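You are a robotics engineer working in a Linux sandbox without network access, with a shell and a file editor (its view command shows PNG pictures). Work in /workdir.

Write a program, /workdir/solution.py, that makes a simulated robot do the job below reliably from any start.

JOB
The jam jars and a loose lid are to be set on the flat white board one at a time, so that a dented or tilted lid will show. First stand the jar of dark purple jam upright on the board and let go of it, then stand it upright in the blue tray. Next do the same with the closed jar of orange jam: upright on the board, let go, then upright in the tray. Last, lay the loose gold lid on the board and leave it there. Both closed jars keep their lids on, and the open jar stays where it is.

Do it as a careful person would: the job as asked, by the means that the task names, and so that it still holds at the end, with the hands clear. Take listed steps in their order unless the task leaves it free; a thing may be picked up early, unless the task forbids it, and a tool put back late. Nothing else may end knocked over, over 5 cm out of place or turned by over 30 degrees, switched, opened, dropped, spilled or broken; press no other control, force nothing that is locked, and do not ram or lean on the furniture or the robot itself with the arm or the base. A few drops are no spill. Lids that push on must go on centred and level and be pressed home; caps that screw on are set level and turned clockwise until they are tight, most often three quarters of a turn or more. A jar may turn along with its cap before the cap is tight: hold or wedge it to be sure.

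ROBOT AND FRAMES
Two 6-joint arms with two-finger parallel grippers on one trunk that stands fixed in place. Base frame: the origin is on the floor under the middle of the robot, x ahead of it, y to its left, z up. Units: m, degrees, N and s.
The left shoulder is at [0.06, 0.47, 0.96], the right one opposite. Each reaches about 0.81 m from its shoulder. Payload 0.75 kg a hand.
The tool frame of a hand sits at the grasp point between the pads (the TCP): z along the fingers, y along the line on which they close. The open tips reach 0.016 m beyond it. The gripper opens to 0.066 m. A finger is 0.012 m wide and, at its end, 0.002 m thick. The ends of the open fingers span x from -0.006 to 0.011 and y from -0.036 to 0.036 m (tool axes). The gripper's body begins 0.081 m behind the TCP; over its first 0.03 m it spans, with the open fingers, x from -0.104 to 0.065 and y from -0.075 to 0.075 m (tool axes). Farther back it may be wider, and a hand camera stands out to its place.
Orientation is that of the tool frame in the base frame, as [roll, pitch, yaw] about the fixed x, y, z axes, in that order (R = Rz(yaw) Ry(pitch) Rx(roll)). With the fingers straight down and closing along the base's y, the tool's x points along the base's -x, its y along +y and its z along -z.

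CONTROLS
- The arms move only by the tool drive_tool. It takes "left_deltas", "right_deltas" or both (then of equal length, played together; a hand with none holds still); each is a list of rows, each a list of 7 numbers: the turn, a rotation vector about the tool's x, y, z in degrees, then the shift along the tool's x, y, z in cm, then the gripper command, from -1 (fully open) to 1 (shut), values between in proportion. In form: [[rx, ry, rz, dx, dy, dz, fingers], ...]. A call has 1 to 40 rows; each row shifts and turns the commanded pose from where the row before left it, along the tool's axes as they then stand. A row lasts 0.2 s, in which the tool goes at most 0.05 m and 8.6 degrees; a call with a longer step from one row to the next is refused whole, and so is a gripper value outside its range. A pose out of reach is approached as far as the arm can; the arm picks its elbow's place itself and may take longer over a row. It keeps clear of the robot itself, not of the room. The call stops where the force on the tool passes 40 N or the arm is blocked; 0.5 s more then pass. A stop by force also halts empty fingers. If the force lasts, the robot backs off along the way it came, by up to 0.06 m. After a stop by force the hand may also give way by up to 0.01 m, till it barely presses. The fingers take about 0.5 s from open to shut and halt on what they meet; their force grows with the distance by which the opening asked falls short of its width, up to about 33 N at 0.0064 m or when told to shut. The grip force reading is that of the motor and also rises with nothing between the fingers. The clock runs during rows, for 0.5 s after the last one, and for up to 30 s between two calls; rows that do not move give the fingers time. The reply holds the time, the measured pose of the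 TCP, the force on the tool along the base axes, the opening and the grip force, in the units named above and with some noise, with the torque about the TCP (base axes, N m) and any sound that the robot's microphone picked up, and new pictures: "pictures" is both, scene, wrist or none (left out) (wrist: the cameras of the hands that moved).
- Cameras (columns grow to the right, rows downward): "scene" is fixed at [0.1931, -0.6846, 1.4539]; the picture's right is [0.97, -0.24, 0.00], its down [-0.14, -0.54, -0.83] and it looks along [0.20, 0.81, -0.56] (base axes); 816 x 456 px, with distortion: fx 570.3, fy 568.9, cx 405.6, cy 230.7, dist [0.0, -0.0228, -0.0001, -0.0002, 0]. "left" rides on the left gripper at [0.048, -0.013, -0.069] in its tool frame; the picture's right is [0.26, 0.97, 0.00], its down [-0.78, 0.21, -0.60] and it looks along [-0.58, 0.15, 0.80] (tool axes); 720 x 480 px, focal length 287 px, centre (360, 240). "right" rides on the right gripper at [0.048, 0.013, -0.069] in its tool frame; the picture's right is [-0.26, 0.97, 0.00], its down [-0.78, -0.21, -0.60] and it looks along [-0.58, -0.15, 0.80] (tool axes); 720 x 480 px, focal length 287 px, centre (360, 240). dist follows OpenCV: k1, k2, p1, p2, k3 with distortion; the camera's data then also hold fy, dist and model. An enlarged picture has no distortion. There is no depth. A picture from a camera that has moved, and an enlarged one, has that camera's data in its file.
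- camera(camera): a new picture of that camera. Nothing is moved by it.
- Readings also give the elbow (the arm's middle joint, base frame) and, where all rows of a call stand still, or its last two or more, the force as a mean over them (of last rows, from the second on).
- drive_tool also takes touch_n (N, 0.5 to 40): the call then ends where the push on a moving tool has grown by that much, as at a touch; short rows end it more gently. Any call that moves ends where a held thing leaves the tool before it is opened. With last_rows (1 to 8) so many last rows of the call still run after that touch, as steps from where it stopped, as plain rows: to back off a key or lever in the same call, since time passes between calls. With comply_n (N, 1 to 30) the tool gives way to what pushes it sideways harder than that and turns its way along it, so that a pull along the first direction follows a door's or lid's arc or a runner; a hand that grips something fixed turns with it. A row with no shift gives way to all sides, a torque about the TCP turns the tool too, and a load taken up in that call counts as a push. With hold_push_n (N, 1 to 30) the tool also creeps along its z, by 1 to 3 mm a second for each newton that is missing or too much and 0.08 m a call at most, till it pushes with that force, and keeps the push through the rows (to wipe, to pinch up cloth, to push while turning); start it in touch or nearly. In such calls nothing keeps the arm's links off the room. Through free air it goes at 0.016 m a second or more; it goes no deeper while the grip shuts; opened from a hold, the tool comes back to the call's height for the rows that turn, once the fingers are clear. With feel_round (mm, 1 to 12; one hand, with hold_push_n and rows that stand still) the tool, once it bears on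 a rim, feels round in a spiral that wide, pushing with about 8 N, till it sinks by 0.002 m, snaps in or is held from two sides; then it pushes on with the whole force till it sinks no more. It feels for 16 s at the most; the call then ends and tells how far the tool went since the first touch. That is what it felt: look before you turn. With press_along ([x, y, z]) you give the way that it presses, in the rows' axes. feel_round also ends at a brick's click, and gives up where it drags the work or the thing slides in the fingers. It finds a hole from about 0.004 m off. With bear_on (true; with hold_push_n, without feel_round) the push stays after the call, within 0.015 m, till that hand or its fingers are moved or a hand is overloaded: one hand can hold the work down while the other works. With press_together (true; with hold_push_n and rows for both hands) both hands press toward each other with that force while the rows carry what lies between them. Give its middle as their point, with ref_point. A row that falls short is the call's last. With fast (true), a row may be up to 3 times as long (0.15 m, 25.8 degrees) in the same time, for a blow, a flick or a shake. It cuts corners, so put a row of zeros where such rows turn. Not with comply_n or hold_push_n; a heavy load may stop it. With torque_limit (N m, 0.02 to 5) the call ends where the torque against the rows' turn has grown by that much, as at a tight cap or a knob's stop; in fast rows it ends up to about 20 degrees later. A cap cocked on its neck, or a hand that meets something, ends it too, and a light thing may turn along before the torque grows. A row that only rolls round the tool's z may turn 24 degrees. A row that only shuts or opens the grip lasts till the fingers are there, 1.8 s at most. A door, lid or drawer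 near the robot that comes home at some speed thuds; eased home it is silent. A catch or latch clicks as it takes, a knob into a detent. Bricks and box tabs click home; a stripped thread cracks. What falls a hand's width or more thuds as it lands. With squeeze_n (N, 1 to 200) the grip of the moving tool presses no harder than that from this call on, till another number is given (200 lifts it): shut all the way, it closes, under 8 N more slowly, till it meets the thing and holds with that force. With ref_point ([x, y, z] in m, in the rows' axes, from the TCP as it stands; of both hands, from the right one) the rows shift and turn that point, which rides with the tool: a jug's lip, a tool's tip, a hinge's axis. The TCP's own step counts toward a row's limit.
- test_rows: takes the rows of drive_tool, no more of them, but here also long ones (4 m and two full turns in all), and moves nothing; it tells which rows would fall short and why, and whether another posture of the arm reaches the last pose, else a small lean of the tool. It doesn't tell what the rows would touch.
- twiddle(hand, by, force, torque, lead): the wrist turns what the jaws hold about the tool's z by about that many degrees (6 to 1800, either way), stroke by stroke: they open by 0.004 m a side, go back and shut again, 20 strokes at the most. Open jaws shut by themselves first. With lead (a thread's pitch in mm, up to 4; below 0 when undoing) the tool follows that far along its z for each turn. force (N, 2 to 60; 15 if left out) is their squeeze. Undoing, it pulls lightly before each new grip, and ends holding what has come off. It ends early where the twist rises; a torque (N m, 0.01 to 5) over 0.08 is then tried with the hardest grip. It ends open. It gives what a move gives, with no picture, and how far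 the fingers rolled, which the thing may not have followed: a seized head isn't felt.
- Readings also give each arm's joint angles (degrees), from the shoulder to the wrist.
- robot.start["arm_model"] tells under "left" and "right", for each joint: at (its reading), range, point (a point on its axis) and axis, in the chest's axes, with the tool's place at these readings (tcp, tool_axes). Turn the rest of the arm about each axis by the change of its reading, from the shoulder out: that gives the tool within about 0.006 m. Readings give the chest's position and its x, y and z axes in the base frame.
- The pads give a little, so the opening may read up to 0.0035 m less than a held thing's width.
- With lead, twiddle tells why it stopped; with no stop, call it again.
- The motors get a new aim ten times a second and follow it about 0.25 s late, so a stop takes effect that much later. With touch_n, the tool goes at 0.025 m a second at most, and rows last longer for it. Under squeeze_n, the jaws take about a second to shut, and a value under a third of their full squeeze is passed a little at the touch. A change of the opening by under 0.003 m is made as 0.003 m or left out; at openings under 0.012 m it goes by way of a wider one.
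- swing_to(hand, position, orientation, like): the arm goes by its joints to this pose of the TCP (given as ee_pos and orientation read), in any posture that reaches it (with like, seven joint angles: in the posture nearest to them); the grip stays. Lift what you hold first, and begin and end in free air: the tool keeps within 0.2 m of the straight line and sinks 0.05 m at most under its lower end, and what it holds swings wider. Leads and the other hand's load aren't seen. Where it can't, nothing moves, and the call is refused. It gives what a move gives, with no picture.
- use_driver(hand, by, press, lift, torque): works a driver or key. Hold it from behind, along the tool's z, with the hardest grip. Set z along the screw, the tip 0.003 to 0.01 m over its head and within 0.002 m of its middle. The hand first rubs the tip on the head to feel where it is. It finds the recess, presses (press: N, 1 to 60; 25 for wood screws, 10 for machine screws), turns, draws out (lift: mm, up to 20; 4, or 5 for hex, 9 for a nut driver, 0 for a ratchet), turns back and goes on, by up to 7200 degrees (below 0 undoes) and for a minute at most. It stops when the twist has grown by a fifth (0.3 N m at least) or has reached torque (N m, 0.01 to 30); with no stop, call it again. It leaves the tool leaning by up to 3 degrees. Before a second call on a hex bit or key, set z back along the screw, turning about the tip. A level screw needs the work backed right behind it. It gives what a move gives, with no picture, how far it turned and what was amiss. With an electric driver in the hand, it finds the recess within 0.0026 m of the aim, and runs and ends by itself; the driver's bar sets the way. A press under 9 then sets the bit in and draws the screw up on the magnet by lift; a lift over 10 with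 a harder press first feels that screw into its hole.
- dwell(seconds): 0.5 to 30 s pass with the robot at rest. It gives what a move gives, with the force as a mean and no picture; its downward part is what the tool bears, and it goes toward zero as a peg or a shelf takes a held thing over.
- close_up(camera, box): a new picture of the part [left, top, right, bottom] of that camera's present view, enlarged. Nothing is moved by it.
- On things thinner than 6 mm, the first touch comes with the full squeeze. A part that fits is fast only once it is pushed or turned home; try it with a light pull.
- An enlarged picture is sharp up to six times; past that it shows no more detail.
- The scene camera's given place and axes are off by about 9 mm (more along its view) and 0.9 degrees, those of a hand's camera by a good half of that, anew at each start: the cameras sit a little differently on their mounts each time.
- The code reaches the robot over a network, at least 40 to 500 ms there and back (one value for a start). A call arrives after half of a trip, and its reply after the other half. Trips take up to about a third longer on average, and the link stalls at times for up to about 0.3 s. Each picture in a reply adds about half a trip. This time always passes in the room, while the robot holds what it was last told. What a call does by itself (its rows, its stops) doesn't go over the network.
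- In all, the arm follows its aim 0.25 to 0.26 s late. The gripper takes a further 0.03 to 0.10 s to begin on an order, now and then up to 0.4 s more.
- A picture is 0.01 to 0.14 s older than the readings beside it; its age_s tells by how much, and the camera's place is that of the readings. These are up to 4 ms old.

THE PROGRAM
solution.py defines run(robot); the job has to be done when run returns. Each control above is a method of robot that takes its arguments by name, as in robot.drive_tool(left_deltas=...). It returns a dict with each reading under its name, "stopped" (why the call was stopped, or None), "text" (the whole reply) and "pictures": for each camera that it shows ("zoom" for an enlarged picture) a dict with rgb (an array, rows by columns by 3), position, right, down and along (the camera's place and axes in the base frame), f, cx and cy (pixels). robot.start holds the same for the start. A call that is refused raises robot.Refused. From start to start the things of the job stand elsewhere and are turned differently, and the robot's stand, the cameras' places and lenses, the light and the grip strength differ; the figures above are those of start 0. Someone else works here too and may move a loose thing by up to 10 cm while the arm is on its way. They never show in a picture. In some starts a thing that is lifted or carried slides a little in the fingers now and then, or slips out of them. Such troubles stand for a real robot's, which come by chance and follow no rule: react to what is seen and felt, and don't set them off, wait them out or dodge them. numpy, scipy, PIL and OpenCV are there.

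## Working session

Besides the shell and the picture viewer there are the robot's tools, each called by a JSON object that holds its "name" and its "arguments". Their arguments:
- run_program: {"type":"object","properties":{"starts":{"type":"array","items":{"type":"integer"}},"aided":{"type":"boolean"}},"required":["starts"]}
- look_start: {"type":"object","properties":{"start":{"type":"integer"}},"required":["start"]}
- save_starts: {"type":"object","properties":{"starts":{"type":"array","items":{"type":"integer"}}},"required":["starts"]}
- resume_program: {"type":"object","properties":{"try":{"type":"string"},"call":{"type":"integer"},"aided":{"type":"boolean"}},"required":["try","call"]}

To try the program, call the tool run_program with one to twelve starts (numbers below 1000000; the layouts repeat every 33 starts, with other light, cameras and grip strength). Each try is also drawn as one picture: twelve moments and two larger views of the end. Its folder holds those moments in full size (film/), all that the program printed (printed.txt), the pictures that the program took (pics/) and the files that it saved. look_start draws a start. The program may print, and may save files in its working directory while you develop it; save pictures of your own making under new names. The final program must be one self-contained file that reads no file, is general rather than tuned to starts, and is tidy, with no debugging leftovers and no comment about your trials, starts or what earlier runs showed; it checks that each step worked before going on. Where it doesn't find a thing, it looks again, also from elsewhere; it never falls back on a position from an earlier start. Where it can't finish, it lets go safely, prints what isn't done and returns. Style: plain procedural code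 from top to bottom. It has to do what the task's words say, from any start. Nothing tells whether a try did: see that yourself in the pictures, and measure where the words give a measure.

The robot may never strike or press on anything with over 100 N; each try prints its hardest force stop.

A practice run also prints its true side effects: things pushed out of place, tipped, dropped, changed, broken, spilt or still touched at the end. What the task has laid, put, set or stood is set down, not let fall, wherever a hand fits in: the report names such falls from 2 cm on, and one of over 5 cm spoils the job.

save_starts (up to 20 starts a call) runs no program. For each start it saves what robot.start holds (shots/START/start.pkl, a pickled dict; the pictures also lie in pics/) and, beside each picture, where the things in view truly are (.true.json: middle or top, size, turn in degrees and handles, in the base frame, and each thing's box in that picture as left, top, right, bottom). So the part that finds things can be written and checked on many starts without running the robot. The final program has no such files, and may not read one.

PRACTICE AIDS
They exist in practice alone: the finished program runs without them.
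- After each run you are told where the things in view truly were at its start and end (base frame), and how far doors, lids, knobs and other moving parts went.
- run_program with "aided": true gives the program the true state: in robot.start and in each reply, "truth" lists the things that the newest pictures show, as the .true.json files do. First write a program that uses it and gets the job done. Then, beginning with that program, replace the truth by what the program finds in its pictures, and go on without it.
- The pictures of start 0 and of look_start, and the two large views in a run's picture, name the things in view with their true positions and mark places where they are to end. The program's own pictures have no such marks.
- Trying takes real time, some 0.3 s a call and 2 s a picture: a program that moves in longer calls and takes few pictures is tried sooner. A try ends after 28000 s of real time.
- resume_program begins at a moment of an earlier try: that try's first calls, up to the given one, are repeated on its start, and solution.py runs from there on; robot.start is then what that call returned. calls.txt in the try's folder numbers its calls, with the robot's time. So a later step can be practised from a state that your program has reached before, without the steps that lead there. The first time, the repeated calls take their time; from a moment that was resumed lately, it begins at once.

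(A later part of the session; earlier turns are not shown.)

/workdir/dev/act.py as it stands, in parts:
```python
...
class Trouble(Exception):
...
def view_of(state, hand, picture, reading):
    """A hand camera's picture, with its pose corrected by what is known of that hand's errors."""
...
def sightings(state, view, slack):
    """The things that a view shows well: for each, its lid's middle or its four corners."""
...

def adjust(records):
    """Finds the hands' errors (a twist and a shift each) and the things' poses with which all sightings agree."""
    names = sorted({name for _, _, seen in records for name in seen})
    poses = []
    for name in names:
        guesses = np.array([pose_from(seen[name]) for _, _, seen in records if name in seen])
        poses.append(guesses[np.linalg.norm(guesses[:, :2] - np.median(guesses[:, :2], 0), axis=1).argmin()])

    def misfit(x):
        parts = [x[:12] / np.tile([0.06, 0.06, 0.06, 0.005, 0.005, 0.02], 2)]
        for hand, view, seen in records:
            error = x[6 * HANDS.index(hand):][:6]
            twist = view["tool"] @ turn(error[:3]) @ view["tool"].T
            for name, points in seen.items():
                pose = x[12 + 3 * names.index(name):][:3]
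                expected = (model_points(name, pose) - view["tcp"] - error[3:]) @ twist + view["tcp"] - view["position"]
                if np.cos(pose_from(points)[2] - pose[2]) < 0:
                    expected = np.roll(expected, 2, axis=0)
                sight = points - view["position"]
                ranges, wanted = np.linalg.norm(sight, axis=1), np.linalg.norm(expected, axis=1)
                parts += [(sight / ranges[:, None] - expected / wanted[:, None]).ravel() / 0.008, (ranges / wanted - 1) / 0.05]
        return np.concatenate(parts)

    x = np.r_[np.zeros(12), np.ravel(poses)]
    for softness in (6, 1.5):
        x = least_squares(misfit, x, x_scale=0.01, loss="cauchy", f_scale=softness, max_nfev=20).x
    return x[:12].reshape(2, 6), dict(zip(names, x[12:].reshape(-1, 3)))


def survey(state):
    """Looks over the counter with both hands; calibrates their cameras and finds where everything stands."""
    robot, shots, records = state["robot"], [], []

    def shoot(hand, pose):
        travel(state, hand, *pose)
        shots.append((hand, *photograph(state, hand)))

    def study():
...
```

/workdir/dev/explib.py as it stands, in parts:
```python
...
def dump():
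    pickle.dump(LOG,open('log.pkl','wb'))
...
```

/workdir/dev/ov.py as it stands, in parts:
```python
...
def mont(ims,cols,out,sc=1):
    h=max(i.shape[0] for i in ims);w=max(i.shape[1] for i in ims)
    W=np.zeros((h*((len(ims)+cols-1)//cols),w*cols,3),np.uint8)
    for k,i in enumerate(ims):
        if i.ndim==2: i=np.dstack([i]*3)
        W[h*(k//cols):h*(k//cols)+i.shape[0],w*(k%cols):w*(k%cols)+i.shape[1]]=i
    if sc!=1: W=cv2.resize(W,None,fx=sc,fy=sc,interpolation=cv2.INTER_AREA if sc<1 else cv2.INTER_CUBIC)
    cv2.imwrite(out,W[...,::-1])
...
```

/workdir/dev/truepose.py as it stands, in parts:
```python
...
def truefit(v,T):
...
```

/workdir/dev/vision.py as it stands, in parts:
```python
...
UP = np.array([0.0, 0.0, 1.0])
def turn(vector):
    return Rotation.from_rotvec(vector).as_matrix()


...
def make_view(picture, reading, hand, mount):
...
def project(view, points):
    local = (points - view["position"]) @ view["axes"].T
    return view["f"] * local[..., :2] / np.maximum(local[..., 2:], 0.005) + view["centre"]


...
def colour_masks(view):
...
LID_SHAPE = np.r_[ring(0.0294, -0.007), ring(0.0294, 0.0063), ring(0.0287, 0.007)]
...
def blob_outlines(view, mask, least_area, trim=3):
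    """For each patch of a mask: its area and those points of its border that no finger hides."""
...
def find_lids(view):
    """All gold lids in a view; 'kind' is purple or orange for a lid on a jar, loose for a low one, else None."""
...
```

```bash
cd /workdir && cat dev/harness.py dev/ov.py dev/mont.py
```

```text
# ---- development harness ----
import pickle as _pk, time as _tm, traceback as _tb
_T=[];_L=[];_G={'t':0,'truth':None}
def _f(x):
    if isinstance(x,np.ndarray): return str(np.round(x,4).tolist()) if x.size<13 and x.ndim==1 else f'<{x.shape}>'
    if isinstance(x,(float,np.floating)): return f'{x:.4f}'
    if isinstance(x,dict): return '<view>' if 'colour' in x else '' if 'robot' in x else '{'+', '.join(f'{k}:{_f(v)}' for k,v in x.items() if k!='points')+'}'
    if isinstance(x,(list,tuple)): return '('+', '.join(_f(v) for v in x[:12])+')'
    return str(x)
def _say(s): _T.append(f"{_G['t']:.1f} {s}")
def _truth():
    T=_G['truth']
    return ' ; '.join(f"{t['name'][:3]} {t['centre']} t{t.get('tilt')}" for t in T if t['name'][:3] in('blu','apr','lid','mel','har')) if T else ''
def _wrap(n,pre=False):
    g=globals();fn=g[n]
    def w(*a,**k):
        if pre: _say(f'>> {n} {_f(a)}')
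        try: r=fn(*a,**k)
        except Exception as e: _say(f'!! {n} {e!r}'); raise
        _say(f"   {n} {_f(a) if not pre and n not in('adjust',) else ''} -> {_f(r)}")
        if n in('survey','grasp','carry','lower','stands_on','recover','search'):
            _say('   things '+_f(a[0]['things'])); _say('   TRUTH '+_truth())
        if n=='survey': _say('   calib '+_f({h:np.r_[np.degrees(Rotation.from_matrix(a[0]['twist'][h]).as_rotvec()),a[0]['shift'][h]*1000].round(1) for h in HANDS}))
        if a and isinstance(a[0],dict) and 'robot' in a[0]: _G['state']=a[0]
        return r
    g[n]=w
for _n in('transfer','survey','grasp','carry','lower','recover','search','watch_goal'): _wrap(_n,True)
for _n in('plan_transfer','nearest_lid','lid_in_hand','stands_on','goal_in_view','calibrate_mount','note_lids','sightings'): _wrap(_n)
class _R:
    def __init__(s,r): s.r=r; s.start=r.start; s.Refused=r.Refused; s.n=0
    def __getattr__(s,n):
        def c(**k):
            r=getattr(s.r,n)(**k); s.n+=1
            _G['t']=r.get('time_s',_G['t']); _G['truth']=r.get('truth',_G['truth'])
            if n=='drive_tool':
                h='left' if 'left_deltas' in k else 'right'; rows=np.array(k[h+'_deltas']); _G['read']={a:b for a,b in r.items() if a not in('pictures','text')}
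                d=tool_pose(r,h)[1]@rows[:,3:6].sum(0)*10
                snd=[l for l in r['text'].split('\n') if 'sound' in l or 'hear' in l]
                _say(f"      #{s.n} {h[0]} cmd {np.round(d,1).tolist()} g{rows[-1,6]:.0f} at {r[h+'_ee_pos']} F {r[h+'_force']} gap {r[h+'_finger_gap']} {r[h+'_grasp_force']} {r['stopped'] or ''} {snd or ''}")
                _L.append(('move',h,s.n,_G['read']))
            if n=='camera':
                _say(f"      #{s.n} camera {k['camera']}"); st=_G.get('state')
                _L.append(('pic',k['camera'],s.n,{a:b for a,b in r['pictures'][k['camera']].items() if a!='rgb'},_G.get('read'),r.get('truth')))
            return r
        return c
_run=run
def run(robot):
    t0=_tm.process_time()
    try: _run(_R(robot))
    except Exception: _say(_tb.format_exc()); print(_tb.format_exc()[-600:])
    st=_G.get('state') or {}
    _say(f'cpu {_tm.process_time()-t0:.0f}')
    open('trace.txt','w').write('\n'.join(_T)+'\n')
    _pk.dump(dict(log=_L,state={k:v for k,v in st.items() if k not in('robot','reading')},truth=robot.start.get('truth')),open('log.pkl','wb'))
import numpy as np, cv2, pickle, json
from scipy.spatial.transform import Rotation as Rot
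def camR(p): 
    M=np.array([p['right'],p['down'],p['along']],float); u,s,vt=np.linalg.svd(M); return u@vt
def proj(p,X,R=None,c=None):
    R=camR(p) if R is None else R; c=np.array(p['position']) if c is None else c
    q=(np.asarray(X)-c)@R.T; z=np.maximum(q[...,2],1e-3); x=q[...,0]/z;y=q[...,1]/z
    if 'dist' in p:
        k1,k2,p1,p2,k3=p['dist']; r2=x*x+y*y; d=1+k1*r2+k2*r2**2+k3*r2**3
        x,y=x*d+2*p1*x*y+p2*(r2+2*x*x),y*d+p1*(r2+2*y*y)+2*p2*x*y
    return np.stack([p['f']*x+p['cx'],p.get('fy',p['f'])*y+p['cy']],-1)
def rect(c,sx,sy,yaw,z):
    a=np.radians(yaw);u=np.array([np.cos(a),np.sin(a)]);v=np.array([-u[1],u[0]])
    return np.array([[*(np.array(c[:2])+u*i*sx/2+v*j*sy/2),z] for i,j in((1,1),(-1,1),(-1,-1),(1,-1))])
def circ(c,r,z,n=48):
    t=np.linspace(0,2*np.pi,n,endpoint=False); return np.stack([c[0]+r*np.cos(t),c[1]+r*np.sin(t),z+0*t],1)
def outlines(truth):
    L=[]
    for t in truth:
        if 'size' not in t: continue
        n=t['name'];c=t['centre'];z0,z1=t['foot_top_z']
        if n[:3] in('mel','har'): L.append(rect(c,*t['size'][:2],t['yaw'],z1))
        elif n=='lid': L+= [circ(c,0.0305,z1),circ(c,0.0305,z0)]
        elif 'jar' in n: L.append(circ(c,0.036,z0))
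    return L
def draw(p,L,R=None,c=None,col=(0,255,0),im=None):
    im=p['rgb'].copy() if im is None else im
    for X in L:
        u=proj(p,X,R,c)
        if np.abs(u).max()<5000: cv2.polylines(im,[np.round((u-0.5)*16).astype(np.int32)],True,col,1,cv2.LINE_AA,4)
    return im
def mont(ims,cols,out,sc=1):
    h=max(i.shape[0] for i in ims);w=max(i.shape[1] for i in ims)
    W=np.zeros((h*((len(ims)+cols-1)//cols),w*cols,3),np.uint8)
    for k,i in enumerate(ims):
        if i.ndim==2: i=np.dstack([i]*3)
        W[h*(k//cols):h*(k//cols)+i.shape[0],w*(k%cols):w*(k%cols)+i.shape[1]]=i
    if sc!=1: W=cv2.resize(W,None,fx=sc,fy=sc,interpolation=cv2.INTER_AREA if sc<1 else cv2.INTER_CUBIC)
    cv2.imwrite(out,W[...,::-1])
def start_truth(s):
    T={}
    for c in ['scene','left','right']:
        for t in json.load(open(f'/workdir/shots/{s}/pics/000_{c}.true.json'))['things']: T[(t['name'],tuple(t['centre']))]=t
    return list(T.values())
import glob
def pics(run='003',starts=None):
    for f in sorted(glob.glob(f'/workdir/runs/{run}_start*/log.pkl')):
        s=int(f.split('start')[1].split('/')[0])
        if starts and s not in starts: continue
        log=pickle.load(open(f,'rb'))
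        for tag,r in log:
            if tag=='pic' and r['hand']!='scene':
                r['start']=s; r['T']=log[0][1]['truth']; yield r
import sys
from PIL import Image
# mont.py out cols scale files...
out,cols,sc=sys.argv[1],int(sys.argv[2]),float(sys.argv[3]); fs=sys.argv[4:]
ims=[Image.open(f).convert('RGB') for f in fs]
w=int(max(i.width for i in ims)*sc);h=int(max(i.height for i in ims)*sc)
W=Image.new('RGB',(w*cols,h*((len(ims)+cols-1)//cols)))
for k,i in enumerate(ims): W.paste(i.resize((int(i.width*sc),int(i.height*sc)),Image.LANCZOS),(w*(k%cols),h*(k//cols)))
W.save(out)
```

```bash
cd /workdir && grep -v '^[0-9.]*       #' runs/004_start1/trace.txt | cut -c1-330 | head -90
```

```text
0.0 >> survey ()
2.5    calibrate_mount ((<view>, <view>)) -> ([0.0034, 0.0026, -0.0048], 1.0000)
5.5    calibrate_mount ((<view>, <view>, <view>)) -> ([0.0033, 0.0025, -0.0048], 1.0000)
9.6    calibrate_mount ((<view>, <view>)) -> ([-0.0057, 0.0008, 0.0085], 1.0000)
12.6    calibrate_mount ((<view>, <view>, <view>)) -> ([-0.0057, 0.0008, 0.0085], 1.0000)
12.6    sightings (, <view>, 0.0100) -> {purple:<(1, 3)>, board:<(4, 3)>, tray:<(4, 3)>}
12.6    sightings (, <view>, 0.0100) -> {purple:<(1, 3)>, orange:<(1, 3)>, board:<(4, 3)>}
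12.6    sightings (, <view>, 0.0100) -> {loose:<(1, 3)>, orange:<(1, 3)>, board:<(4, 3)>}
12.6    sightings (, <view>, 0.0100) -> {loose:<(1, 3)>, orange:<(1, 3)>}
20.0    sightings (, <view>, 0.0100) -> {tray:<(4, 3)>}
24.4    sightings (, <view>, 0.0100) -> {purple:<(1, 3)>, tray:<(4, 3)>}
28.0    sightings (, <view>, 0.0100) -> {orange:<(1, 3)>, purple:<(1, 3)>, board:<(4, 3)>, tray:<(4, 3)>}
31.6    sightings (, <view>, 0.0100) -> {purple:<(1, 3)>, board:<(4, 3)>, tray:<(4, 3)>}
31.6    survey  -> None
31.6    things {board:[0.3555, 0.0862, 1.8308], loose:[0.3954, -0.2114, 0.8465], orange:[0.3671, -0.0984, 0.939], purple:[0.3914, 0.2794, 0.939], tray:[0.6022, 0.0823, 1.7681], open:[0.5388, -0.2204, 0.939]}
31.6    TRUTH blu [0.386, 0.269, 0.891] t0 ; mel [0.353, 0.079, 0.847] t0 ; har [0.597, 0.073, 0.859] t0 ; apr [0.363, -0.105, 0.891] t0 ; lid [0.39, -0.22, 0.847] t0 ; lid [0.363, -0.105, 0.939] t0 ; lid [0.386, 0.269, 0.939] t0 ; apr [0.54, -0.235, 0.891] t0
31.6    calib {left:[0.5, 1.0, 1.5, -2.6, 3.4, 11.6], right:[-0.1, -2.1, 1.0, 21.5, -3.4, 0.3]}
31.6 >> transfer (, purple, board)
31.6    plan_transfer (, purple, board) -> {hand:left, tilt:0.5236, heading:-0.5220}
31.6 >> watch_goal (, right, board)
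35.7    goal_in_view (, <view>, board) -> True
35.7    note_lids (, <view>, None) -> (purple, orange)
35.7    watch_goal  -> True
35.7    plan_transfer (, purple, board) -> {hand:left, tilt:0.5236, heading:-0.5220}
35.7 >> grasp (, purple, {hand:left, tilt:0.5236, heading:-0.5220})
40.3    nearest_lid (<view>, [0.3914, 0.2794, 0.939], 0.0300) -> {centre:[0.3828, 0.2726, 0.9471], axis:[-0.0122, -0.0144, 0.9998], fit:0.9489, seen:0.9583, kind:purple}
44.2    nearest_lid (<view>, [0.3828, 0.2726, 0.9471], 0.0150) -> {centre:[0.3825, 0.2715, 0.9483], axis:[-0.0071, -0.0202, 0.9998], fit:0.9752, seen:1.0000, kind:purple}
47.6    nearest_lid (<view>, [0.3825, 0.2715, 0.9483], 0.0150) -> {centre:[0.382, 0.2715, 0.9489], axis:[-0.0059, -0.0217, 0.9997], fit:0.9217, seen:1.0000, kind:purple}
51.0    nearest_lid (<view>, [0.382, 0.2715, 0.9489], 0.0150) -> {centre:[0.3816, 0.2718, 0.9494], axis:[-0.0013, -0.0202, 0.9998], fit:0.9932, seen:0.9583, kind:purple}
52.6    grasp  -> None
52.6    things {board:[0.3555, 0.0862, 1.8308], loose:[0.3954, -0.2114, 0.8465], orange:[0.3654, -0.1087, 0.939], purple:[0.3816, 0.2718, 0.9494], tray:[0.6022, 0.0823, 1.7681], open:[0.5388, -0.2204, 0.939]}
52.6    TRUTH blu [0.386, 0.269, 0.891] t0 ; mel [0.353, 0.079, 0.847] t0 ; har [0.597, 0.073, 0.859] t0 ; apr [0.363, -0.105, 0.891] t0 ; lid [0.39, -0.22, 0.847] t0 ; lid [0.386, 0.269, 0.939] t0 ; lid [0.363, -0.105, 0.939] t0 ; apr [0.54, -0.235, 0.891] t0
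52.6 >> carry (, purple, board, {hand:left, tilt:0.5236, heading:-0.5220})
56.0    nearest_lid (<view>, [0.3814, 0.2724, 0.9704], 0.0250) -> {centre:[0.3798, 0.273, 0.9706], axis:[-0.0139, -0.0201, 0.9997], fit:0.9699, seen:0.8333, kind:purple}
56.0    lid_in_hand (, left, purple, 0.5236) -> [0.0039, -0.0, 0.0039]
59.5    nearest_lid (<view>, [0.3775, 0.2322, 0.9677], 0.0250) -> {centre:[0.376, 0.2326, 0.9683], axis:[-0.0065, -0.009, 0.9999], fit:0.9624, seen:0.8750, kind:purple}
59.5    lid_in_hand (, left, purple, 0.5236) -> [0.0036, -0.0, 0.0037]
62.2    nearest_lid (<view>, [0.3734, 0.1923, 0.9702], 0.0250) -> {centre:[0.372, 0.193, 0.9706], axis:[-0.0146, -0.0043, 0.9999], fit:0.9407, seen:0.8750, kind:purple}
62.2    lid_in_hand (, left, purple, 0.5236) -> [0.0037, -0.0, 0.0038]
62.2 >> watch_goal (, right, board, purple)
63.4    goal_in_view (, <view>, board) -> True
63.4    note_lids (, <view>, purple) -> (orange)
63.4    watch_goal  -> True
65.9    nearest_lid (<view>, [0.3684, 0.1629, 0.9679], 0.0250) -> {centre:[0.3676, 0.1633, 0.968], axis:[-0.0151, 0.0035, 0.9999], fit:0.9407, seen:0.8333, kind:purple}
65.9    lid_in_hand (, left, purple, 0.5236) -> [0.0033, -0.0, 0.0044]
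68.6    nearest_lid (<view>, [0.3631, 0.1236, 0.9696], 0.0250) -> {centre:[0.3619, 0.1246, 0.97], axis:[-0.0145, 0.0001, 0.9999], fit:0.9248, seen:0.8750, kind:purple}
68.6    lid_in_hand (, left, purple, 0.5236) -> [0.0037, -0.0, 0.0038]
71.2    nearest_lid (<view>, [0.356, 0.0857, 0.9668], 0.0250) -> {centre:[0.3548, 0.0868, 0.9672], axis:[-0.0141, -0.0055, 0.9999], fit:0.8636, seen:0.7917, kind:purple}
71.2    lid_in_hand (, left, purple, 0.5236) -> [0.0038, -0.0, 0.0038]
71.2    carry  -> ([0.3563, 0.0851, 0.9602], <(3, 3)>)
71.2    things {board:[0.3555, 0.0862, 1.8308], loose:[0.3954, -0.2114, 0.8465], orange:[0.3654, -0.1087, 0.939], purple:[0.3555, 0.0862, 0.969], tray:[0.6022, 0.0823, 1.7681], open:[0.5388, -0.2204, 0.939]}
71.2    TRUTH blu [0.36, 0.083, 0.909] t1 ; mel [0.353, 0.079, 0.847] t0 ; har [0.597, 0.073, 0.859] t0 ; apr [0.363, -0.105, 0.891] t0 ; lid [0.39, -0.22, 0.847] t0 ; lid [0.359, 0.084, 0.957] t1 ; lid [0.363, -0.105, 0.939] t0 ; apr [0.54, -0.235, 0.891] t0
71.2 >> lower (, left, [0.3563, 0.0851, 0.9602], <(3, 3)>)
83.0    lower  -> None
83.0    things {board:[0.3555, 0.0862, 1.8308], loose:[0.3954, -0.2114, 0.8465], orange:[0.3654, -0.1087, 0.939], purple:[0.3555, 0.0862, 0.969], tray:[0.6022, 0.0823, 1.7681], open:[0.5388, -0.2204, 0.939]}
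83.0    TRUTH blu [0.363, 0.079, 0.907] t0 ; mel [0.352, 0.08, 0.847] t0 ; har [0.597, 0.073, 0.859] t0 ; apr [0.363, -0.105, 0.891] t0 ; lid [0.39, -0.22, 0.847] t0 ; lid [0.362, 0.08, 0.955] t0 ; lid [0.363, -0.105, 0.939] t0 ; apr [0.54, -0.235, 0.891] t0
91.9    nearest_lid (<view>, [0.3572, 0.0832, 0.9606], 0.0400) -> {centre:[0.3549, 0.0825, 0.963], axis:[-0.0045, -0.0058, 1.0], fit:0.8738, seen:0.9583, kind:purple}
91.9    stands_on (, left, purple, board) -> True
91.9    things {board:[0.3555, 0.0862, 1.8308], loose:[0.3954, -0.2114, 0.8465], orange:[0.3654, -0.1087, 0.939], purple:[0.3549, 0.0825, 0.963], tray:[0.6022, 0.0823, 1.7681], open:[0.5388, -0.2204, 0.939]}
91.9    TRUTH blu [0.359, 0.08, 0.907] t0 ; mel [0.352, 0.08, 0.847] t0 ; har [0.597, 0.073, 0.859] t0 ; apr [0.363, -0.105, 0.891] t0 ; lid [0.39, -0.22, 0.847] t0 ; lid [0.359, 0.08, 0.955] t0 ; lid [0.363, -0.105, 0.939] t0 ; apr [0.54, -0.235, 0.891] t0
91.9    transfer  -> None
91.9 >> transfer (, purple, tray)
91.9    plan_transfer (, purple, tray) -> {hand:left, tilt:0.6981, heading:-0.9203}
91.9 >> watch_goal (, right, tray)
95.5    goal_in_view (, <view>, tray) -> True
95.5    note_lids (, <view>, None) -> (purple)
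95.5    watch_goal  -> True
95.5    plan_transfer (, purple, tray) -> {hand:left, tilt:0.6981, heading:-0.8804}
95.5 >> grasp (, purple, {hand:left, tilt:0.6981, heading:-0.8804})
98.4    nearest_lid (<view>, [0.3737, 0.0903, 0.955], 0.0300) -> {centre:[0.3545, 0.0823, 0.9623], axis:[-0.0021, 0.0041, 1.0], fit:0.8777, seen:0.9167, kind:purple}
100.5    nearest_lid (<view>, [0.3545, 0.0823, 0.9623], 0.0300) -> {centre:[0.3558, 0.0812, 0.9622], axis:[-0.0088, 0.0116, 0.9999], fit:0.8931, seen:0.9583, kind:purple}
104.8    nearest_lid (<view>, [0.3558, 0.0812, 0.9622], 0.0150) -> {centre:[0.355, 0.08, 0.9634], axis:[-0.0124, 0.0015, 0.9999], fit:0.9316, seen:1.0000, kind:purple}
106.8    nearest_lid (<view>, [0.355, 0.08, 0.9634], 0.0150) -> {centre:[0.3552, 0.0799, 0.9633], axis:[-0.0137, 0.0029, 0.9999], fit:0.9407, seen:1.0000, kind:purple}
109.0    nearest_lid (<view>, [0.3552, 0.0799, 0.9633], 0.0150) -> {centre:[0.3557, 0.0794, 0.9633], axis:[-0.0155, 0.0081, 0.9998], fit:0.9483, seen:1.0000, kind:purple}
112.3    nearest_lid (<view>, [0.3557, 0.0794, 0.9633], 0.0150) -> {centre:[0.3557, 0.0796, 0.9634], axis:[-0.0128, 0.0069, 0.9999], fit:0.8017, seen:1.0000, kind:purple}
114.7    nearest_lid (<view>, [0.3557, 0.0796, 0.9634], 0.0150) -> None
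114.7 !! grasp Trouble('the purple lid is not where it was')
114.7 >> recover (, purple)
118.0    recover  -> None
118.0    things {board:[0.3555, 0.0862, 1.8308], loose:[0.3954, -0.2114, 0.8465], orange:[0.3654, -0.1087, 0.939], purple:[0.3737, 0.0903, 0.955], tray:[0.6022, 0.0823, 1.7681], open:[0.5388, -0.2204, 0.939]}
118.0    TRUTH blu [0.359, 0.08, 0.907] t0 ; mel [0.352, 0.08, 0.847] t0 ; har [0.597, 0.073, 0.859] t0 ; apr [0.363, -0.105, 0.891] t0 ; lid [0.39, -0.22, 0.847] t0 ; lid [0.359, 0.08, 0.955] t0 ; lid [0.363, -0.105, 0.939] t0 ; apr [0.54, -0.235, 0.891] t0
118.0 >> search (, purple)
124.2    note_lids (, <view>) -> (purple)
124.2    search  -> None
124.2    things {board:[0.3555, 0.0862, 1.8308], loose:[0.3954, -0.2114, 0.8465], orange:[0.3654, -0.1087, 0.939], purple:[0.3622, 0.0854, 0.955], tray:[0.6022, 0.0823, 1.7681], open:[0.5388, -0.2204, 0.939]}
124.2    TRUTH blu [0.359, 0.08, 0.907] t0 ; mel [0.352, 0.08, 0.847] t0 ; har [0.597, 0.073, 0.859] t0 ; apr [0.363, -0.105, 0.891] t0 ; lid [0.39, -0.22, 0.847] t0 ; lid [0.359, 0.08, 0.955] t0 ; lid [0.363, -0.105, 0.939] t0 ; apr [0.54, -0.235, 0.891] t0
124.2    plan_transfer (, purple, tray) -> {hand:left, tilt:0.6981, heading:-0.9048}
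124.2 >> watch_goal (, right, tray)
128.8    goal_in_view (, <view>, tray) -> True
128.8    note_lids (, <view>, None) -> (purple)
```

```bash
cd /workdir && grep -v '^[0-9.]*       #' runs/004_start1/trace.txt | cut -c1-260 | sed -n '90,175p' | grep -v TRUTH | grep -v things; cat dev/truepose.py
```

```text
128.8    note_lids (, <view>, None) -> (purple)
128.8    watch_goal  -> True
128.8    plan_transfer (, purple, tray) -> {hand:left, tilt:0.6981, heading:-0.8821}
128.8 >> grasp (, purple, {hand:left, tilt:0.6981, heading:-0.8821})
133.0    nearest_lid (<view>, [0.3731, 0.0897, 0.955], 0.0300) -> {centre:[0.3548, 0.0815, 0.9621], axis:[-0.0131, 0.0133, 0.9998], fit:0.8705, seen:0.9167, kind:purple}
135.0    nearest_lid (<view>, [0.3548, 0.0815, 0.9621], 0.0300) -> {centre:[0.3562, 0.0802, 0.9619], axis:[-0.0087, 0.0256, 0.9996], fit:0.9098, seen:0.9583, kind:purple}
138.9    nearest_lid (<view>, [0.3562, 0.0802, 0.9619], 0.0150) -> {centre:[0.3559, 0.0795, 0.9633], axis:[-0.0162, 0.0052, 0.9999], fit:0.9573, seen:1.0000, kind:purple}
141.0    nearest_lid (<view>, [0.3559, 0.0795, 0.9633], 0.0150) -> {centre:[0.3552, 0.0799, 0.9634], axis:[-0.0121, 0.001, 0.9999], fit:0.9412, seen:1.0000, kind:purple}
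143.4    nearest_lid (<view>, [0.3552, 0.0799, 0.9634], 0.0150) -> {centre:[0.3552, 0.0798, 0.9638], axis:[-0.0109, 0.0016, 0.9999], fit:0.8362, seen:1.0000, kind:purple}
145.8    nearest_lid (<view>, [0.3552, 0.0798, 0.9638], 0.0150) -> {centre:[0.3552, 0.0793, 0.9636], axis:[-0.014, 0.006, 0.9999], fit:0.7055, seen:0.9583, kind:purple}
147.9    grasp  -> None
147.9 >> carry (, purple, tray, {hand:left, tilt:0.6981, heading:-0.8821})
152.4    nearest_lid (<view>, [0.3575, 0.079, 0.9963], 0.0250) -> {centre:[0.3577, 0.0781, 0.9953], axis:[-0.0255, 0.016, 0.9995], fit:0.7500, seen:0.8750, kind:purple}
152.4    lid_in_hand (, left, purple, 0.6981) -> [0.0008, -0.0, 0.0075]
156.4    nearest_lid (<view>, [0.388, 0.085, 0.9945], 0.0250) -> {centre:[0.3883, 0.0846, 0.9936], axis:[-0.0219, 0.0067, 0.9997], fit:0.6894, seen:0.8750, kind:purple}
156.4    lid_in_hand (, left, purple, 0.6981) -> [0.0009, -0.0, 0.0073]
159.0    nearest_lid (<view>, [0.43, 0.0933, 0.9927], 0.0250) -> None
159.0    lid_in_hand (, left, purple, 0.6981) -> [0.0007, 0.0, 0.0062]
161.7    nearest_lid (<view>, [0.4645, 0.0982, 0.9934], 0.0250) -> None
161.7    lid_in_hand (, left, purple, 0.6981) -> [0.0007, 0.0, 0.0062]
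164.4    nearest_lid (<view>, [0.5075, 0.1067, 0.9928], 0.0250) -> {centre:[0.5111, 0.1041, 0.9815], axis:[0.2255, -0.1568, 0.9615], fit:0.6911, seen:0.9167, kind:purple}
164.4    lid_in_hand (, left, purple, 0.6981) -> [0.0045, 0.0, 0.0178]
167.4 >> watch_goal (, right, tray, purple)
168.2    goal_in_view (, <view>, tray) -> True
168.2    note_lids (, <view>, purple) -> (loose)
168.2    watch_goal  -> True
172.2    nearest_lid (<view>, [0.5394, 0.1157, 1.0049], 0.0250) -> {centre:[0.5436, 0.1134, 0.994], axis:[0.222, -0.1449, 0.9642], fit:0.6176, seen:0.8750, kind:purple}
172.2    lid_in_hand (, left, purple, 0.6981) -> [0.004, 0.0, 0.0176]
175.0    nearest_lid (<view>, [0.5792, 0.1216, 1.002], 0.0250) -> {centre:[0.5888, 0.1169, 0.9879], axis:[0.2155, -0.1218, 0.9689], fit:0.7458, seen:0.8750, kind:purple}
175.0    lid_in_hand (, left, purple, 0.6981) -> [0.0016, 0.0, 0.0238]
182.9    nearest_lid (<view>, [0.6094, 0.1311, 1.0087], 0.0250) -> {centre:[0.6212, 0.126, 0.994], axis:[0.207, -0.1033, 0.9729], fit:0.7500, seen:0.8750, kind:purple}
182.9    lid_in_hand (, left, purple, 0.6981) -> [0.0007, 0.0, 0.0257]
182.9    carry  -> ([0.6036, 0.1345, 0.9631], <(3, 3)>)
182.9 >> lower (, left, [0.6036, 0.1345, 0.9631], <(3, 3)>)
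197.9    lower  -> None
205.2    nearest_lid (<view>, [0.6091, 0.1309, 0.953], 0.0400) -> {centre:[0.5976, 0.1381, 0.9516], axis:[0.0008, -0.0104, 0.9999], fit:0.8448, seen:0.9167, kind:purple}
205.2    stands_on (, left, purple, tray) -> True
205.2    transfer  -> None
205.2 >> transfer (, orange, board)
205.2    plan_transfer (, orange, board) -> {hand:right, tilt:0.6109, heading:0.8690}
205.2 >> watch_goal (, left, board)
211.1    goal_in_view (, <view>, board) -> True
211.1    note_lids (, <view>, None) -> (orange)
211.1    watch_goal  -> True
211.1    plan_transfer (, orange, board) -> {hand:right, tilt:0.6109, heading:0.8880}
211.1 >> grasp (, orange, {hand:right, tilt:0.6109, heading:0.8880})
215.3    nearest_lid (<view>, [0.3648, -0.0952, 0.939], 0.0300) -> {centre:[0.3864, -0.1153, 0.9351], axis:[0.0245, -0.0523, 0.9983], fit:0.9500, seen:0.9583, kind:orange}
221.4    nearest_lid (<view>, [0.3864, -0.1153, 0.9351], 0.0300) -> {centre:[0.3867, -0.1138, 0.9381], axis:[0.0375, -0.0704, 0.9968], fit:1.0000, seen:1.0000, kind:orange}
225.4    nearest_lid (<view>, [0.3867, -0.1138, 0.9381], 0.0150) -> None
225.4 !! grasp Trouble('the orange lid is not where it was')
225.4 >> recover (, orange)
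228.7    recover  -> None
228.7 >> search (, orange)
234.7    note_lids (, <view>) -> (purple, orange, loose)
234.7    search  -> None
234.7    plan_transfer (, orange, board) -> {hand:right, tilt:0.6109, heading:0.8880}
234.7 >> watch_goal (, left, board)
238.2    goal_in_view (, <view>, board) -> True
238.2    note_lids (, <view>, None) -> ()
238.2    watch_goal  -> True
238.2    plan_transfer (, orange, board) -> {hand:right, tilt:0.6109, heading:0.8880}
238.2 >> grasp (, orange, {hand:right, tilt:0.6109, heading:0.8880})
242.6    nearest_lid (<view>, [0.3648, -0.0952, 0.939], 0.0300) -> {centre:[0.3862, -0.1156, 0.9353], axis:[0.0256, -0.046, 0.9986], fit:0.9580, seen:0.9583, kind:orange}
248.6    nearest_lid (<view>, [0.3862, -0.1156, 0.9353], 0.0300) -> {centre:[0.3865, -0.114, 0.9381], axis:[0.0373, -0.0694, 0.9969], fit:1.0000, seen:1.0000, kind:orange}
252.6    nearest_lid (<view>, [0.3865, -0.114, 0.9381], 0.0150) -> {centre:[0.3897, -0.117, 0.9376], axis:[0.0269, -0.0693, 0.9972], fit:0.9448, seen:1.0000, kind:orange}
255.6    nearest_lid (<view>, [0.3897, -0.117, 0.9376], 0.0150) -> {centre:[0.3899, -0.1166, 0.9379], axis:[0.0243, -0.068, 0.9974], fit:0.9452, seen:1.0000, kind:orange}
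258.9    nearest_lid (<view>, [0.3899, -0.1166, 0.9379], 0.0150) -> {centre:[0.3904, -0.1175, 0.9378], axis:[0.0248, -0.0677, 0.9974], fit:0.8357, seen:1.0000, kind:orange}
262.2    nearest_lid (<view>, [0.3904, -0.1175, 0.9378], 0.0150) -> None
262.2 !! grasp Trouble('the orange lid is not where it was')
262.2 >> recover (, orange)
266.8    recover  -> None
266.8 >> search (, orange)
import sys; sys.path.insert(0,'dev')
from ov import *
from vision import *
def zrot(d): return turn([0,0,np.radians(d)])
def truefit(v,T):
    M=colour_masks(v); items=[]
    for t in T:
        if t['name']=='lid':
            X=LID_SHAPE+t['centre']; c=project(v,np.array(t['centre'])); rad=np.ptp(project(v,X),axis=0).max()/2
            best=None
            for con,b in blob_outlines(v,M['gold'],80):
                d=np.linalg.norm(con.mean(0)-c); r=np.ptp(con,axis=0).max()/2
                if d<35+0.3*rad and 0.6<r/rad<1.4 and(best is None or d<best[0]): best=(d,b)
            if best: items.append((X,best[1],'l'))
        if t['name'].startswith('hard'):
            X=TRAY_SHAPE@zrot(t['yaw']).T+[*t['centre'][:2],0.839]
            bs=[b for con,b in blob_outlines(v,M['blue'],800)]
            if bs and ((X-v['position'])@v['axes'][2]).min()>0.03: items.append((X,np.concatenate(bs),'t'))
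    def vv(x): R=turn(x[3:]); return dict(v,position=v['tcp']+x[:3]+R@(v['position']-v['tcp']),axes=v['axes']@R.T)
    def res(x): w=vv(x); return np.concatenate([beyond_outline(b,project(w,X))+(1.0 if k=='l' else 0.5) for X,b,k in items]+[x[:3]/0.02,x[3:]/0.1])
    if len(items)<2: return None
    x=np.zeros(6)
    for fs in(10,3,1): o=least_squares(res,x,x_scale=[1e-3]*3+[3e-3]*3,loss='cauchy',f_scale=fs,diff_step=None); x=o.x
    cov=np.linalg.inv(o.jac.T@o.jac)*10
    return x,np.sqrt(np.diag(cov)),np.mean(np.abs(o.fun)<1.5),''.join(k for _,_,k in items),vv(x)
def mounts(P):
    m={}
    for h in('left','right'):
        vs=[make_view(r['pic'],r['read'],h,np.zeros(3)) for r in P if r['hand']==h and r['tag'] in('park','s1')][:2]
        m[h],q=calibrate_mount(vs); m[h+'q']=q
    return m
if __name__=='__main__':
  out=[]
  for s in(1,2,3,4,5,7):
    P=list(pics('003',[s])); m=mounts(P); print('start',s,{k:np.round(v*(1000 if len(k)<6 and k[-1]!='q' else 1),2).tolist() for k,v in m.items()})
    for r in sorted(P,key=lambda r:r['hand']):
        h=r['hand']; v=make_view(r['pic'],r['read'],h,m[h]); f=truefit(v,r['T'])
        if f is None: continue
        x,sd,q,k,w=f
        if q>0.45 and sd[:3].max()<0.0035:
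            out.append((s,h,r['tag'],x,sd,r['read']))
            if s in(): print(h[0],r['tag'].ljust(4),k.ljust(4),'dp',np.round(x[:3]*1000,0),'dr base',np.round(np.degrees(x[3:]),1),'tool',np.round(np.degrees(v['tool'].T@x[3:]),1),'sd',np.round(sd[:3].max()*1000,1),np.round(np.degrees(sd[3:].max()),1),round(q,2))
  pickle.dump(out,open('dev/true.pkl','wb')); print(len(out))
```

```bash
cd /workdir && awk '$1>71 && $1<92' runs/004_start1/trace.txt | grep '#' | cut -c1-200
```

```text
71.2       #66 l cmd [0.0, 0.0, 0.0] g1 at [0.3585, 0.0825, 0.9608] F [-10.1, 14.3, -8.3] gap 0.0601 22.6  
71.2       #67 camera left
72.4       #68 l cmd [0.4, -0.8, 0.0] g1 at [0.359, 0.0814, 0.9614] F [-7.2, 8.0, -2.8] gap 0.0601 23.3  
73.4       #69 l cmd [0.1, 0.1, -8.8] g1 at [0.3612, 0.0779, 0.9592] F [3.6, -1.3, 5.1] gap 0.0601 23.4  
74.5       #70 l cmd [-1.3, 1.9, -6.6] g1 at [0.3627, 0.0765, 0.9586] F [8.7, -8.8, 8.8] gap 0.0601 22.6  
75.6       #71 l cmd [-1.9, 1.9, -6.0] g1 at [0.3628, 0.0767, 0.9583] F [9.5, -12.2, 12.7] gap 0.0601 23.1  
76.6       #72 l cmd [-1.9, 1.9, -5.7] g1 at [0.3623, 0.0773, 0.9583] F [10.9, -13.1, 15.0] gap 0.0601 22.8  
77.7       #73 l cmd [-2.0, 1.9, -5.7] g1 at [0.3614, 0.078, 0.9585] F [12.6, -13.3, 19.1] gap 0.0601 22.8  
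78.8       #74 l cmd [-1.4, 2.0, -5.9] g1 at [0.3604, 0.0791, 0.9574] F [11.7, -13.6, 21.1] gap 0.0601 22.8  
79.8       #75 l cmd [-0.8, 1.5, -4.8] g1 at [0.3605, 0.0794, 0.9552] F [11.4, -15.2, 22.2] gap 0.0601 22.4  
80.9       #76 l cmd [-0.9, 1.3, -4.0] g1 at [0.3599, 0.0801, 0.955] F [14.3, -14.6, 24.9] gap 0.0601 22.4  
82.0       #77 l cmd [-0.5, 0.9, -4.0] g1 at [0.3597, 0.0801, 0.9546] F [14.9, -15.5, 28.2] gap 0.0601 23.0  
83.0       #78 l cmd [-0.4, 0.9, -4.0] g1 at [0.3597, 0.08, 0.9546] F [14.3, -16.3, 30.7] gap 0.0601 22.8  
84.3       #79 l cmd [0.0, 0.0, 0.0] g-1 at [0.3573, 0.0826, 0.9477] F [7.2, -6.1, 23.6] gap 0.066 0.2  
85.8       #80 l cmd [-11.6, 15.2, 20.8] g-1 at [0.3427, 0.1012, 0.9505] F [8.9, -9.2, 12.3] gap 0.066 0.2  
87.0       #81 l cmd [2.7, -3.0, 17.1] g-1 at [0.3415, 0.1031, 0.9505] F [5.7, -8.9, 3.1] gap 0.066 0.1  
88.3       #82 l cmd [3.6, -4.5, 17.2] g-1 at [0.3426, 0.1015, 0.9561] F [4.5, -6.3, -4.6] gap 0.066 0.1  
89.5       #83 l cmd [2.4, -2.9, 11.7] g-1 at [0.3446, 0.0987, 0.9665] F [0.6, 0.3, -9.1] gap 0.066 0.0  
91.0       #84 l cmd [-17.8, 24.5, 30.4] g-1 at [0.3295, 0.118, 1.0044] F [9.1, -13.5, 0.5] gap 0.066 0.0  
91.9       #85 l cmd [0.0, 0.0, 0.0] g-1 at [0.3293, 0.1184, 1.0042] F [7.0, -11.9, -0.1] gap 0.066 0.1  
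91.9       #86 camera left
```

```bash
cd /workdir && ls runs/004_start1 runs/004_start1/pics | head -30; head -12 runs/004_start1/calls.txt | cut -c1-200; cat runs/004_start1/pics/$(ls runs/004_start1/pics | grep json | sed -n 5p)
```

```text
runs/004_start1:
calls.txt
film
film.png
log.pkl
pics
printed.txt
solution.py
trace.txt

runs/004_start1/pics:
000_left.json
000_left.png
000_right.json
000_right.png
000_scene.json
000_scene.png
003_left.json
003_left.png
007_left.json
007_left.png
011_right.json
011_right.png
015_right.json
015_right.png
019_left.json
019_left.png
023_right.json
023_right.png
026_left.json
1 1.6 s drive_tool
2 2.5 s drive_tool
3 2.7 s camera
4 4.7 s drive_tool
5 5.5 s drive_tool
6 5.7 s camera
7 7.9 s drive_tool
8 8.8 s drive_tool
9 9.6 s drive_tool
10 9.8 s camera
11 11.7 s drive_tool
12 12.6 s drive_tool
{"position": [0.2123, 0.2951, 1.2461], "right": [-0.0785, 0.996, -0.0435], "down": [0.6921, 0.0858, 0.7167], "along": [0.7175, 0.0262, -0.696], "f": 287.0, "cx": 360.0, "cy": 240.0, "age_s": 0.094}
```

```bash
cd /workdir && cat > dev/lg.py <<'EOF'
import sys; sys.path.insert(0,'/workdir/dev')
from ov import *
from PIL import Image
import os
def load_code():
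    g={}
    exec(compile(open('/workdir/dev/vision.py').read()+open('/workdir/dev/act.py').read(),'code','exec'),g)
    return g
C=load_code(); globals().update({k:v for k,v in C.items() if not k.startswith('__')})
class Run:
    def __init__(s,d):
        s.d=d if d.startswith('/') else '/workdir/runs/'+d
        D=pickle.load(open(s.d+'/log.pkl','rb')); s.log=D['log']; s.state=D['state']; s.T0=D['truth']
        fs=sorted((f for f in glob.glob(s.d+'/pics/*.png') if not os.path.basename(f).startswith('000')),key=lambda f:int(os.path.basename(f).split('_')[0]))
        P=[e for e in s.log if e[0]=='pic']
        assert len(P)==len(fs),(len(P),len(fs))
        s.P=[dict(n=e[2],hand=e[1],cam=e[3],read=e[4],truth=e[5],file=f) for e,f in zip(P,fs)]
    def pic(s,p): return dict(p['cam'],rgb=np.array(Image.open(p['file']).convert('RGB')))
    def get(s,n): return next(p for p in s.P if p['n']==n)
    def raw(s,p): return make_view(s.pic(p),p['read'],p['hand'],s.state['mount'][p['hand']])
    def view(s,p): return view_of(s.state,p['hand'],s.pic(p),p['read'])
EOF
cat > /tmp/a.py <<'EOF'
import sys; sys.path.insert(0,'/workdir/dev')
from lg import *
from truepose import truefit
R=Run('004_start1')
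for p in R.P[:9]:
    v=R.raw(p); f=truefit(v,p['truth'] )
    if f: 
        x,sd,q,k,w=f; print(p['n'],p['hand'][0],k,np.round(x[:3]*1000,1),np.round(np.degrees(v['tool'].T@x[3:]),1),np.round(sd[:3]*1000,1),round(q,2))
recs=[(p['hand'],R.raw(p),sightings({},R.raw(p),0.01)) for p in R.P[:8]]
pickle.dump(recs,open('/tmp/recs.pkl','wb'))
for h,v,s in recs: print(h,{k:np.round(x.mean(0),3).tolist() for k,x in s.items()})
e,po=adjust(recs); print(np.round(np.degrees(e[:,:3]),1),np.round(e[:,3:]*1000,1),po)
EOF
python3 /tmp/a.py
```

```text
3 l tll [-1.   1.9  0.6] [1.4 1.  2.4] [1.4 3.6 2.4] 0.82
6 l tll [-1.7 -1.5  3.9] [1.4 0.9 1.8] [1.7 2.2 3.4] 0.85
10 r tll [3.8 6.2 0.3] [ 1.3 -3.8  3.6] [2.4 1.7 2.2] 0.88
13 r tll [7.  1.9 3.4] [ 2.8 -3.1  2.7] [2.1 1.6 2.1] 0.91
16 l tll [  4.9 -20.7  27.3] [-0.9  3.7  2.3] [5.  4.2 4.5] 0.46
19 r tl [-5.9  9.4  9.7] [ 3.5 -0.7 -0.9] [5.8 6.1 8.7] 0.91
22 l tlll [-1.  -1.5  3. ] [1.6 0.  1.1] [2.3 2.  3.2] 0.77
25 r tll [-1.2  7.5  5.7] [ 3.4 -1.  -0.1] [1.9 1.2 2.4] 0.84
28 r tll [0.7 8.6 4.5] [ 3.3 -1.4  0.1] [1.9 1.3 2.8] 0.93
left {'purple': [0.389, 0.279, 0.941], 'board': [0.37, 0.084, 0.833], 'tray': [0.608, 0.093, 0.881]}
left {'purple': [0.392, 0.279, 0.938], 'orange': [0.391, -0.113, 0.916], 'board': [0.373, 0.085, 0.842]}
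right {'loose': [0.367, -0.212, 0.836], 'orange': [0.338, -0.1, 0.935], 'board': [0.314, 0.094, 0.844]}
right {'loose': [0.359, -0.204, 0.834], 'orange': [0.329, -0.095, 0.937]}
left {'tray': [0.602, 0.082, 0.877]}
right {'purple': [0.369, 0.283, 0.934], 'tray': [0.579, 0.08, 0.866]}
left {'orange': [0.381, -0.105, 0.93], 'purple': [0.39, 0.277, 0.936], 'board': [0.37, 0.076, 0.836], 'tray': [0.607, 0.088, 0.878]}
right {'purple': [0.366, 0.286, 0.92], 'board': [0.333, 0.086, 0.836], 'tray': [0.576, 0.08, 0.857]}
[[ 0.5  1.   1.5]
 [-0.1 -2.1  1. ]] [[-2.6  3.4 11.6]
 [21.5 -3.4  0.3]] {'board': array([0.35546413, 0.08617558, 1.83075464]), 'loose': array([ 0.39535606, -0.21137018, -0.74995535]), 'orange': array([ 0.36706398, -0.09835192,  1.47547735]), 'purple': array([0.39140343, 0.27936571, 1.05958273]), 'tray': array([0.60222394, 0.08229068, 1.76807686])}
```

```bash
cd /workdir && cat > /tmp/b.py <<'EOF'
import sys; sys.path.insert(0,'/workdir/dev')
from lg import *
import inspect
recs=pickle.load(open('/tmp/recs.pkl','rb'))
src=open('/workdir/dev/act.py').read()
src=src[src.index('def adjust'):src.index('def survey')]
for nf in (20,200):
    g=dict(C); exec(src.replace('max_nfev=20).x','max_nfev=%d).x; r=misfit(x); print(np.sum(np.log1p((r/1.5)**2)))'%nf).replace('    return x[:12]','    print(np.round(r,1).tolist())\n    return x[:12]'),g)
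    e,po=g['adjust'](recs); print(np.round(np.degrees(e[:,:3]),1),np.round(e[:,3:]*1000,1))
EOF
python3 /tmp/b.py
```

```text
34.73197748710525
33.892283187250605
[0.1, 0.3, 0.4, -0.5, 0.7, 0.6, -0.0, -0.6, 0.3, 4.3, -0.7, 0.0, -0.5, 0.2, -0.2, -0.7, 0.5, -0.8, 0.2, -0.2, 0.1, -0.1, -0.8, -0.2, -0.3, -0.0, -1.1, 0.0, 0.5, 0.5, 0.6, 0.5, 0.2, 0.4, 0.1, 0.1, -0.2, 0.2, 0.6, 0.2, 0.7, 0.7, 0.8, 1.0, -0.4, -0.3, -0.3, -0.3, -0.4, -0.5, -0.2, -0.6, 0.0, 0.1, -0.1, 0.8, 0.7, 0.1, 0.1, 0.5, -0.0, 0.2, 0.3, 0.1, 0.1, 0.3, 0.1, 0.1, 0.2, 0.1, 0.1, 0.3, 0.8, -1.1, 0.4, 0.4, 1.1, -2.3, -0.1, 0.1, -1.2, -0.4, -0.4, -0.3, -0.0, -0.1, -1.0, 0.5, -0.1, -1.6, 0.1, -0.3, 0.3, 0.5, 0.5, 0.3, -1.0, 1.3, -0.1, 0.3, -0.8, 1.0, 0.3, -0.2, -1.7, -0.6, -0.6, -1.9, -0.4, -0.8, -0.6, -0.5, -0.5, 0.1, -0.1, 0.2, -0.5, -0.2, -0.3, -0.5, 1.7, 1.1, 3.1, 0.1, 1.6, 0.6, 1.7, 1.6, -0.6, 0.7, 0.0, -0.1, -0.1, 0.6, 0.2, 1.1, -0.1, 0.2, 0.3, 0.1, -0.2, 0.1, -0.4, 0.2, 0.5, -0.1, 0.4, -0.5, 0.5, -0.1, 0.3, -0.1, 1.1, -1.0, -0.5, 0.7, -1.0, 0.1, -0.4, 0.3, 0.5, 0.6, 0.6, 0.5, 0.7, 0.4, 0.5, -0.3, 0.2, -0.5, 0.0, 0.1, -0.0, 0.7, 0.4, 1.1, -0.4, -0.2, -0.2, -0.3, 0.1, 0.4, 0.8, 0.4, 0.4, -0.0, 0.0, 0.9, 0.4, 0.6, -0.3, 0.3, 0.0, -0.4, -0.2, -0.4, 0.4, 0.6, 0.7, 0.5, -0.2, -0.3, -0.5, -0.6, -1.4, -1.3, -1.6, 0.1, -2.6, -1.1, 0.2, -1.4, -0.1, 0.4, 0.4, 0.1]
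[[ 0.5  1.   1.5]
 [-0.1 -2.1  1. ]] [[-2.6  3.4 11.6]
 [21.5 -3.4  0.3]]
34.73197748710525
33.892283187250605
[0.1, 0.3, 0.4, -0.5, 0.7, 0.6, -0.0, -0.6, 0.3, 4.3, -0.7, 0.0, -0.5, 0.2, -0.2, -0.7, 0.5, -0.8, 0.2, -0.2, 0.1, -0.1, -0.8, -0.2, -0.3, -0.0, -1.1, 0.0, 0.5, 0.5, 0.6, 0.5, 0.2, 0.4, 0.1, 0.1, -0.2, 0.2, 0.6, 0.2, 0.7, 0.7, 0.8, 1.0, -0.4, -0.3, -0.3, -0.3, -0.4, -0.5, -0.2, -0.6, 0.0, 0.1, -0.1, 0.8, 0.7, 0.1, 0.1, 0.5, -0.0, 0.2, 0.3, 0.1, 0.1, 0.3, 0.1, 0.1, 0.2, 0.1, 0.1, 0.3, 0.8, -1.1, 0.4, 0.4, 1.1, -2.3, -0.1, 0.1, -1.2, -0.4, -0.4, -0.3, -0.0, -0.1, -1.0, 0.5, -0.1, -1.6, 0.1, -0.3, 0.3, 0.5, 0.5, 0.3, -1.0, 1.3, -0.1, 0.3, -0.8, 1.0, 0.3, -0.2, -1.7, -0.6, -0.6, -1.9, -0.4, -0.8, -0.6, -0.5, -0.5, 0.1, -0.1, 0.2, -0.5, -0.2, -0.3, -0.5, 1.7, 1.1, 3.1, 0.1, 1.6, 0.6, 1.7, 1.6, -0.6, 0.7, 0.0, -0.1, -0.1, 0.6, 0.2, 1.1, -0.1, 0.2, 0.3, 0.1, -0.2, 0.1, -0.4, 0.2, 0.5, -0.1, 0.4, -0.5, 0.5, -0.1, 0.3, -0.1, 1.1, -1.0, -0.5, 0.7, -1.0, 0.1, -0.4, 0.3, 0.5, 0.6, 0.6, 0.5, 0.7, 0.4, 0.5, -0.3, 0.2, -0.5, 0.0, 0.1, -0.0, 0.7, 0.4, 1.1, -0.4, -0.2, -0.2, -0.3, 0.1, 0.4, 0.8, 0.4, 0.4, -0.0, 0.0, 0.9, 0.4, 0.6, -0.3, 0.3, 0.0, -0.4, -0.2, -0.4, 0.4, 0.6, 0.7, 0.5, -0.2, -0.3, -0.5, -0.6, -1.4, -1.3, -1.6, 0.1, -2.6, -1.1, 0.2, -1.4, -0.1, 0.4, 0.4, 0.1]
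[[ 0.5  1.   1.5]
 [-0.1 -2.1  1. ]] [[-2.6  3.4 11.6]
 [21.5 -3.4  0.3]]
```

```bash
cd /workdir && grep -B1 'nearest_lid.*None$' runs/004_start1/trace.txt | grep camera | awk '{print $2,$4}' | tr '\n' ' '; cat > /tmp/a.py <<'EOF'
import sys; sys.path.insert(0,'/workdir/dev')
from lg import *
R=Run('004_start1')
ns=[int(a) for a in sys.argv[1:]]
ims=[]
for n in ns:
    p=R.get(n); v=R.view(p); im=R.pic(p)['rgb'].copy(); M=colour_masks(v)
    im2=im.copy()
    for con,b in blob_outlines(v,M['gold'],250,trim=5):
        for x,y in b.astype(int): cv2.circle(im2,(x,y),1,(255,0,0),-1)
    for l in find_lids(v):
        cv2.polylines(im2,[np.int32(cv2.convexHull(project(v,LID_SHAPE@turn(np.cross(UP,l['axis'])).T+l['centre']).astype(np.float32)))],True,(0,255,0),1)
    ims.append(im2)
mont(ims,2,'/workdir/m.png')
EOF
```

```text
#114 left #158 left #161 left #224 right #261 right #287 right #312 right #349 right #374 right #399 right 
```

```bash
cd /workdir && python3 /tmp/a.py 114 158 164 224 261 287
```

```text
(no output)
```

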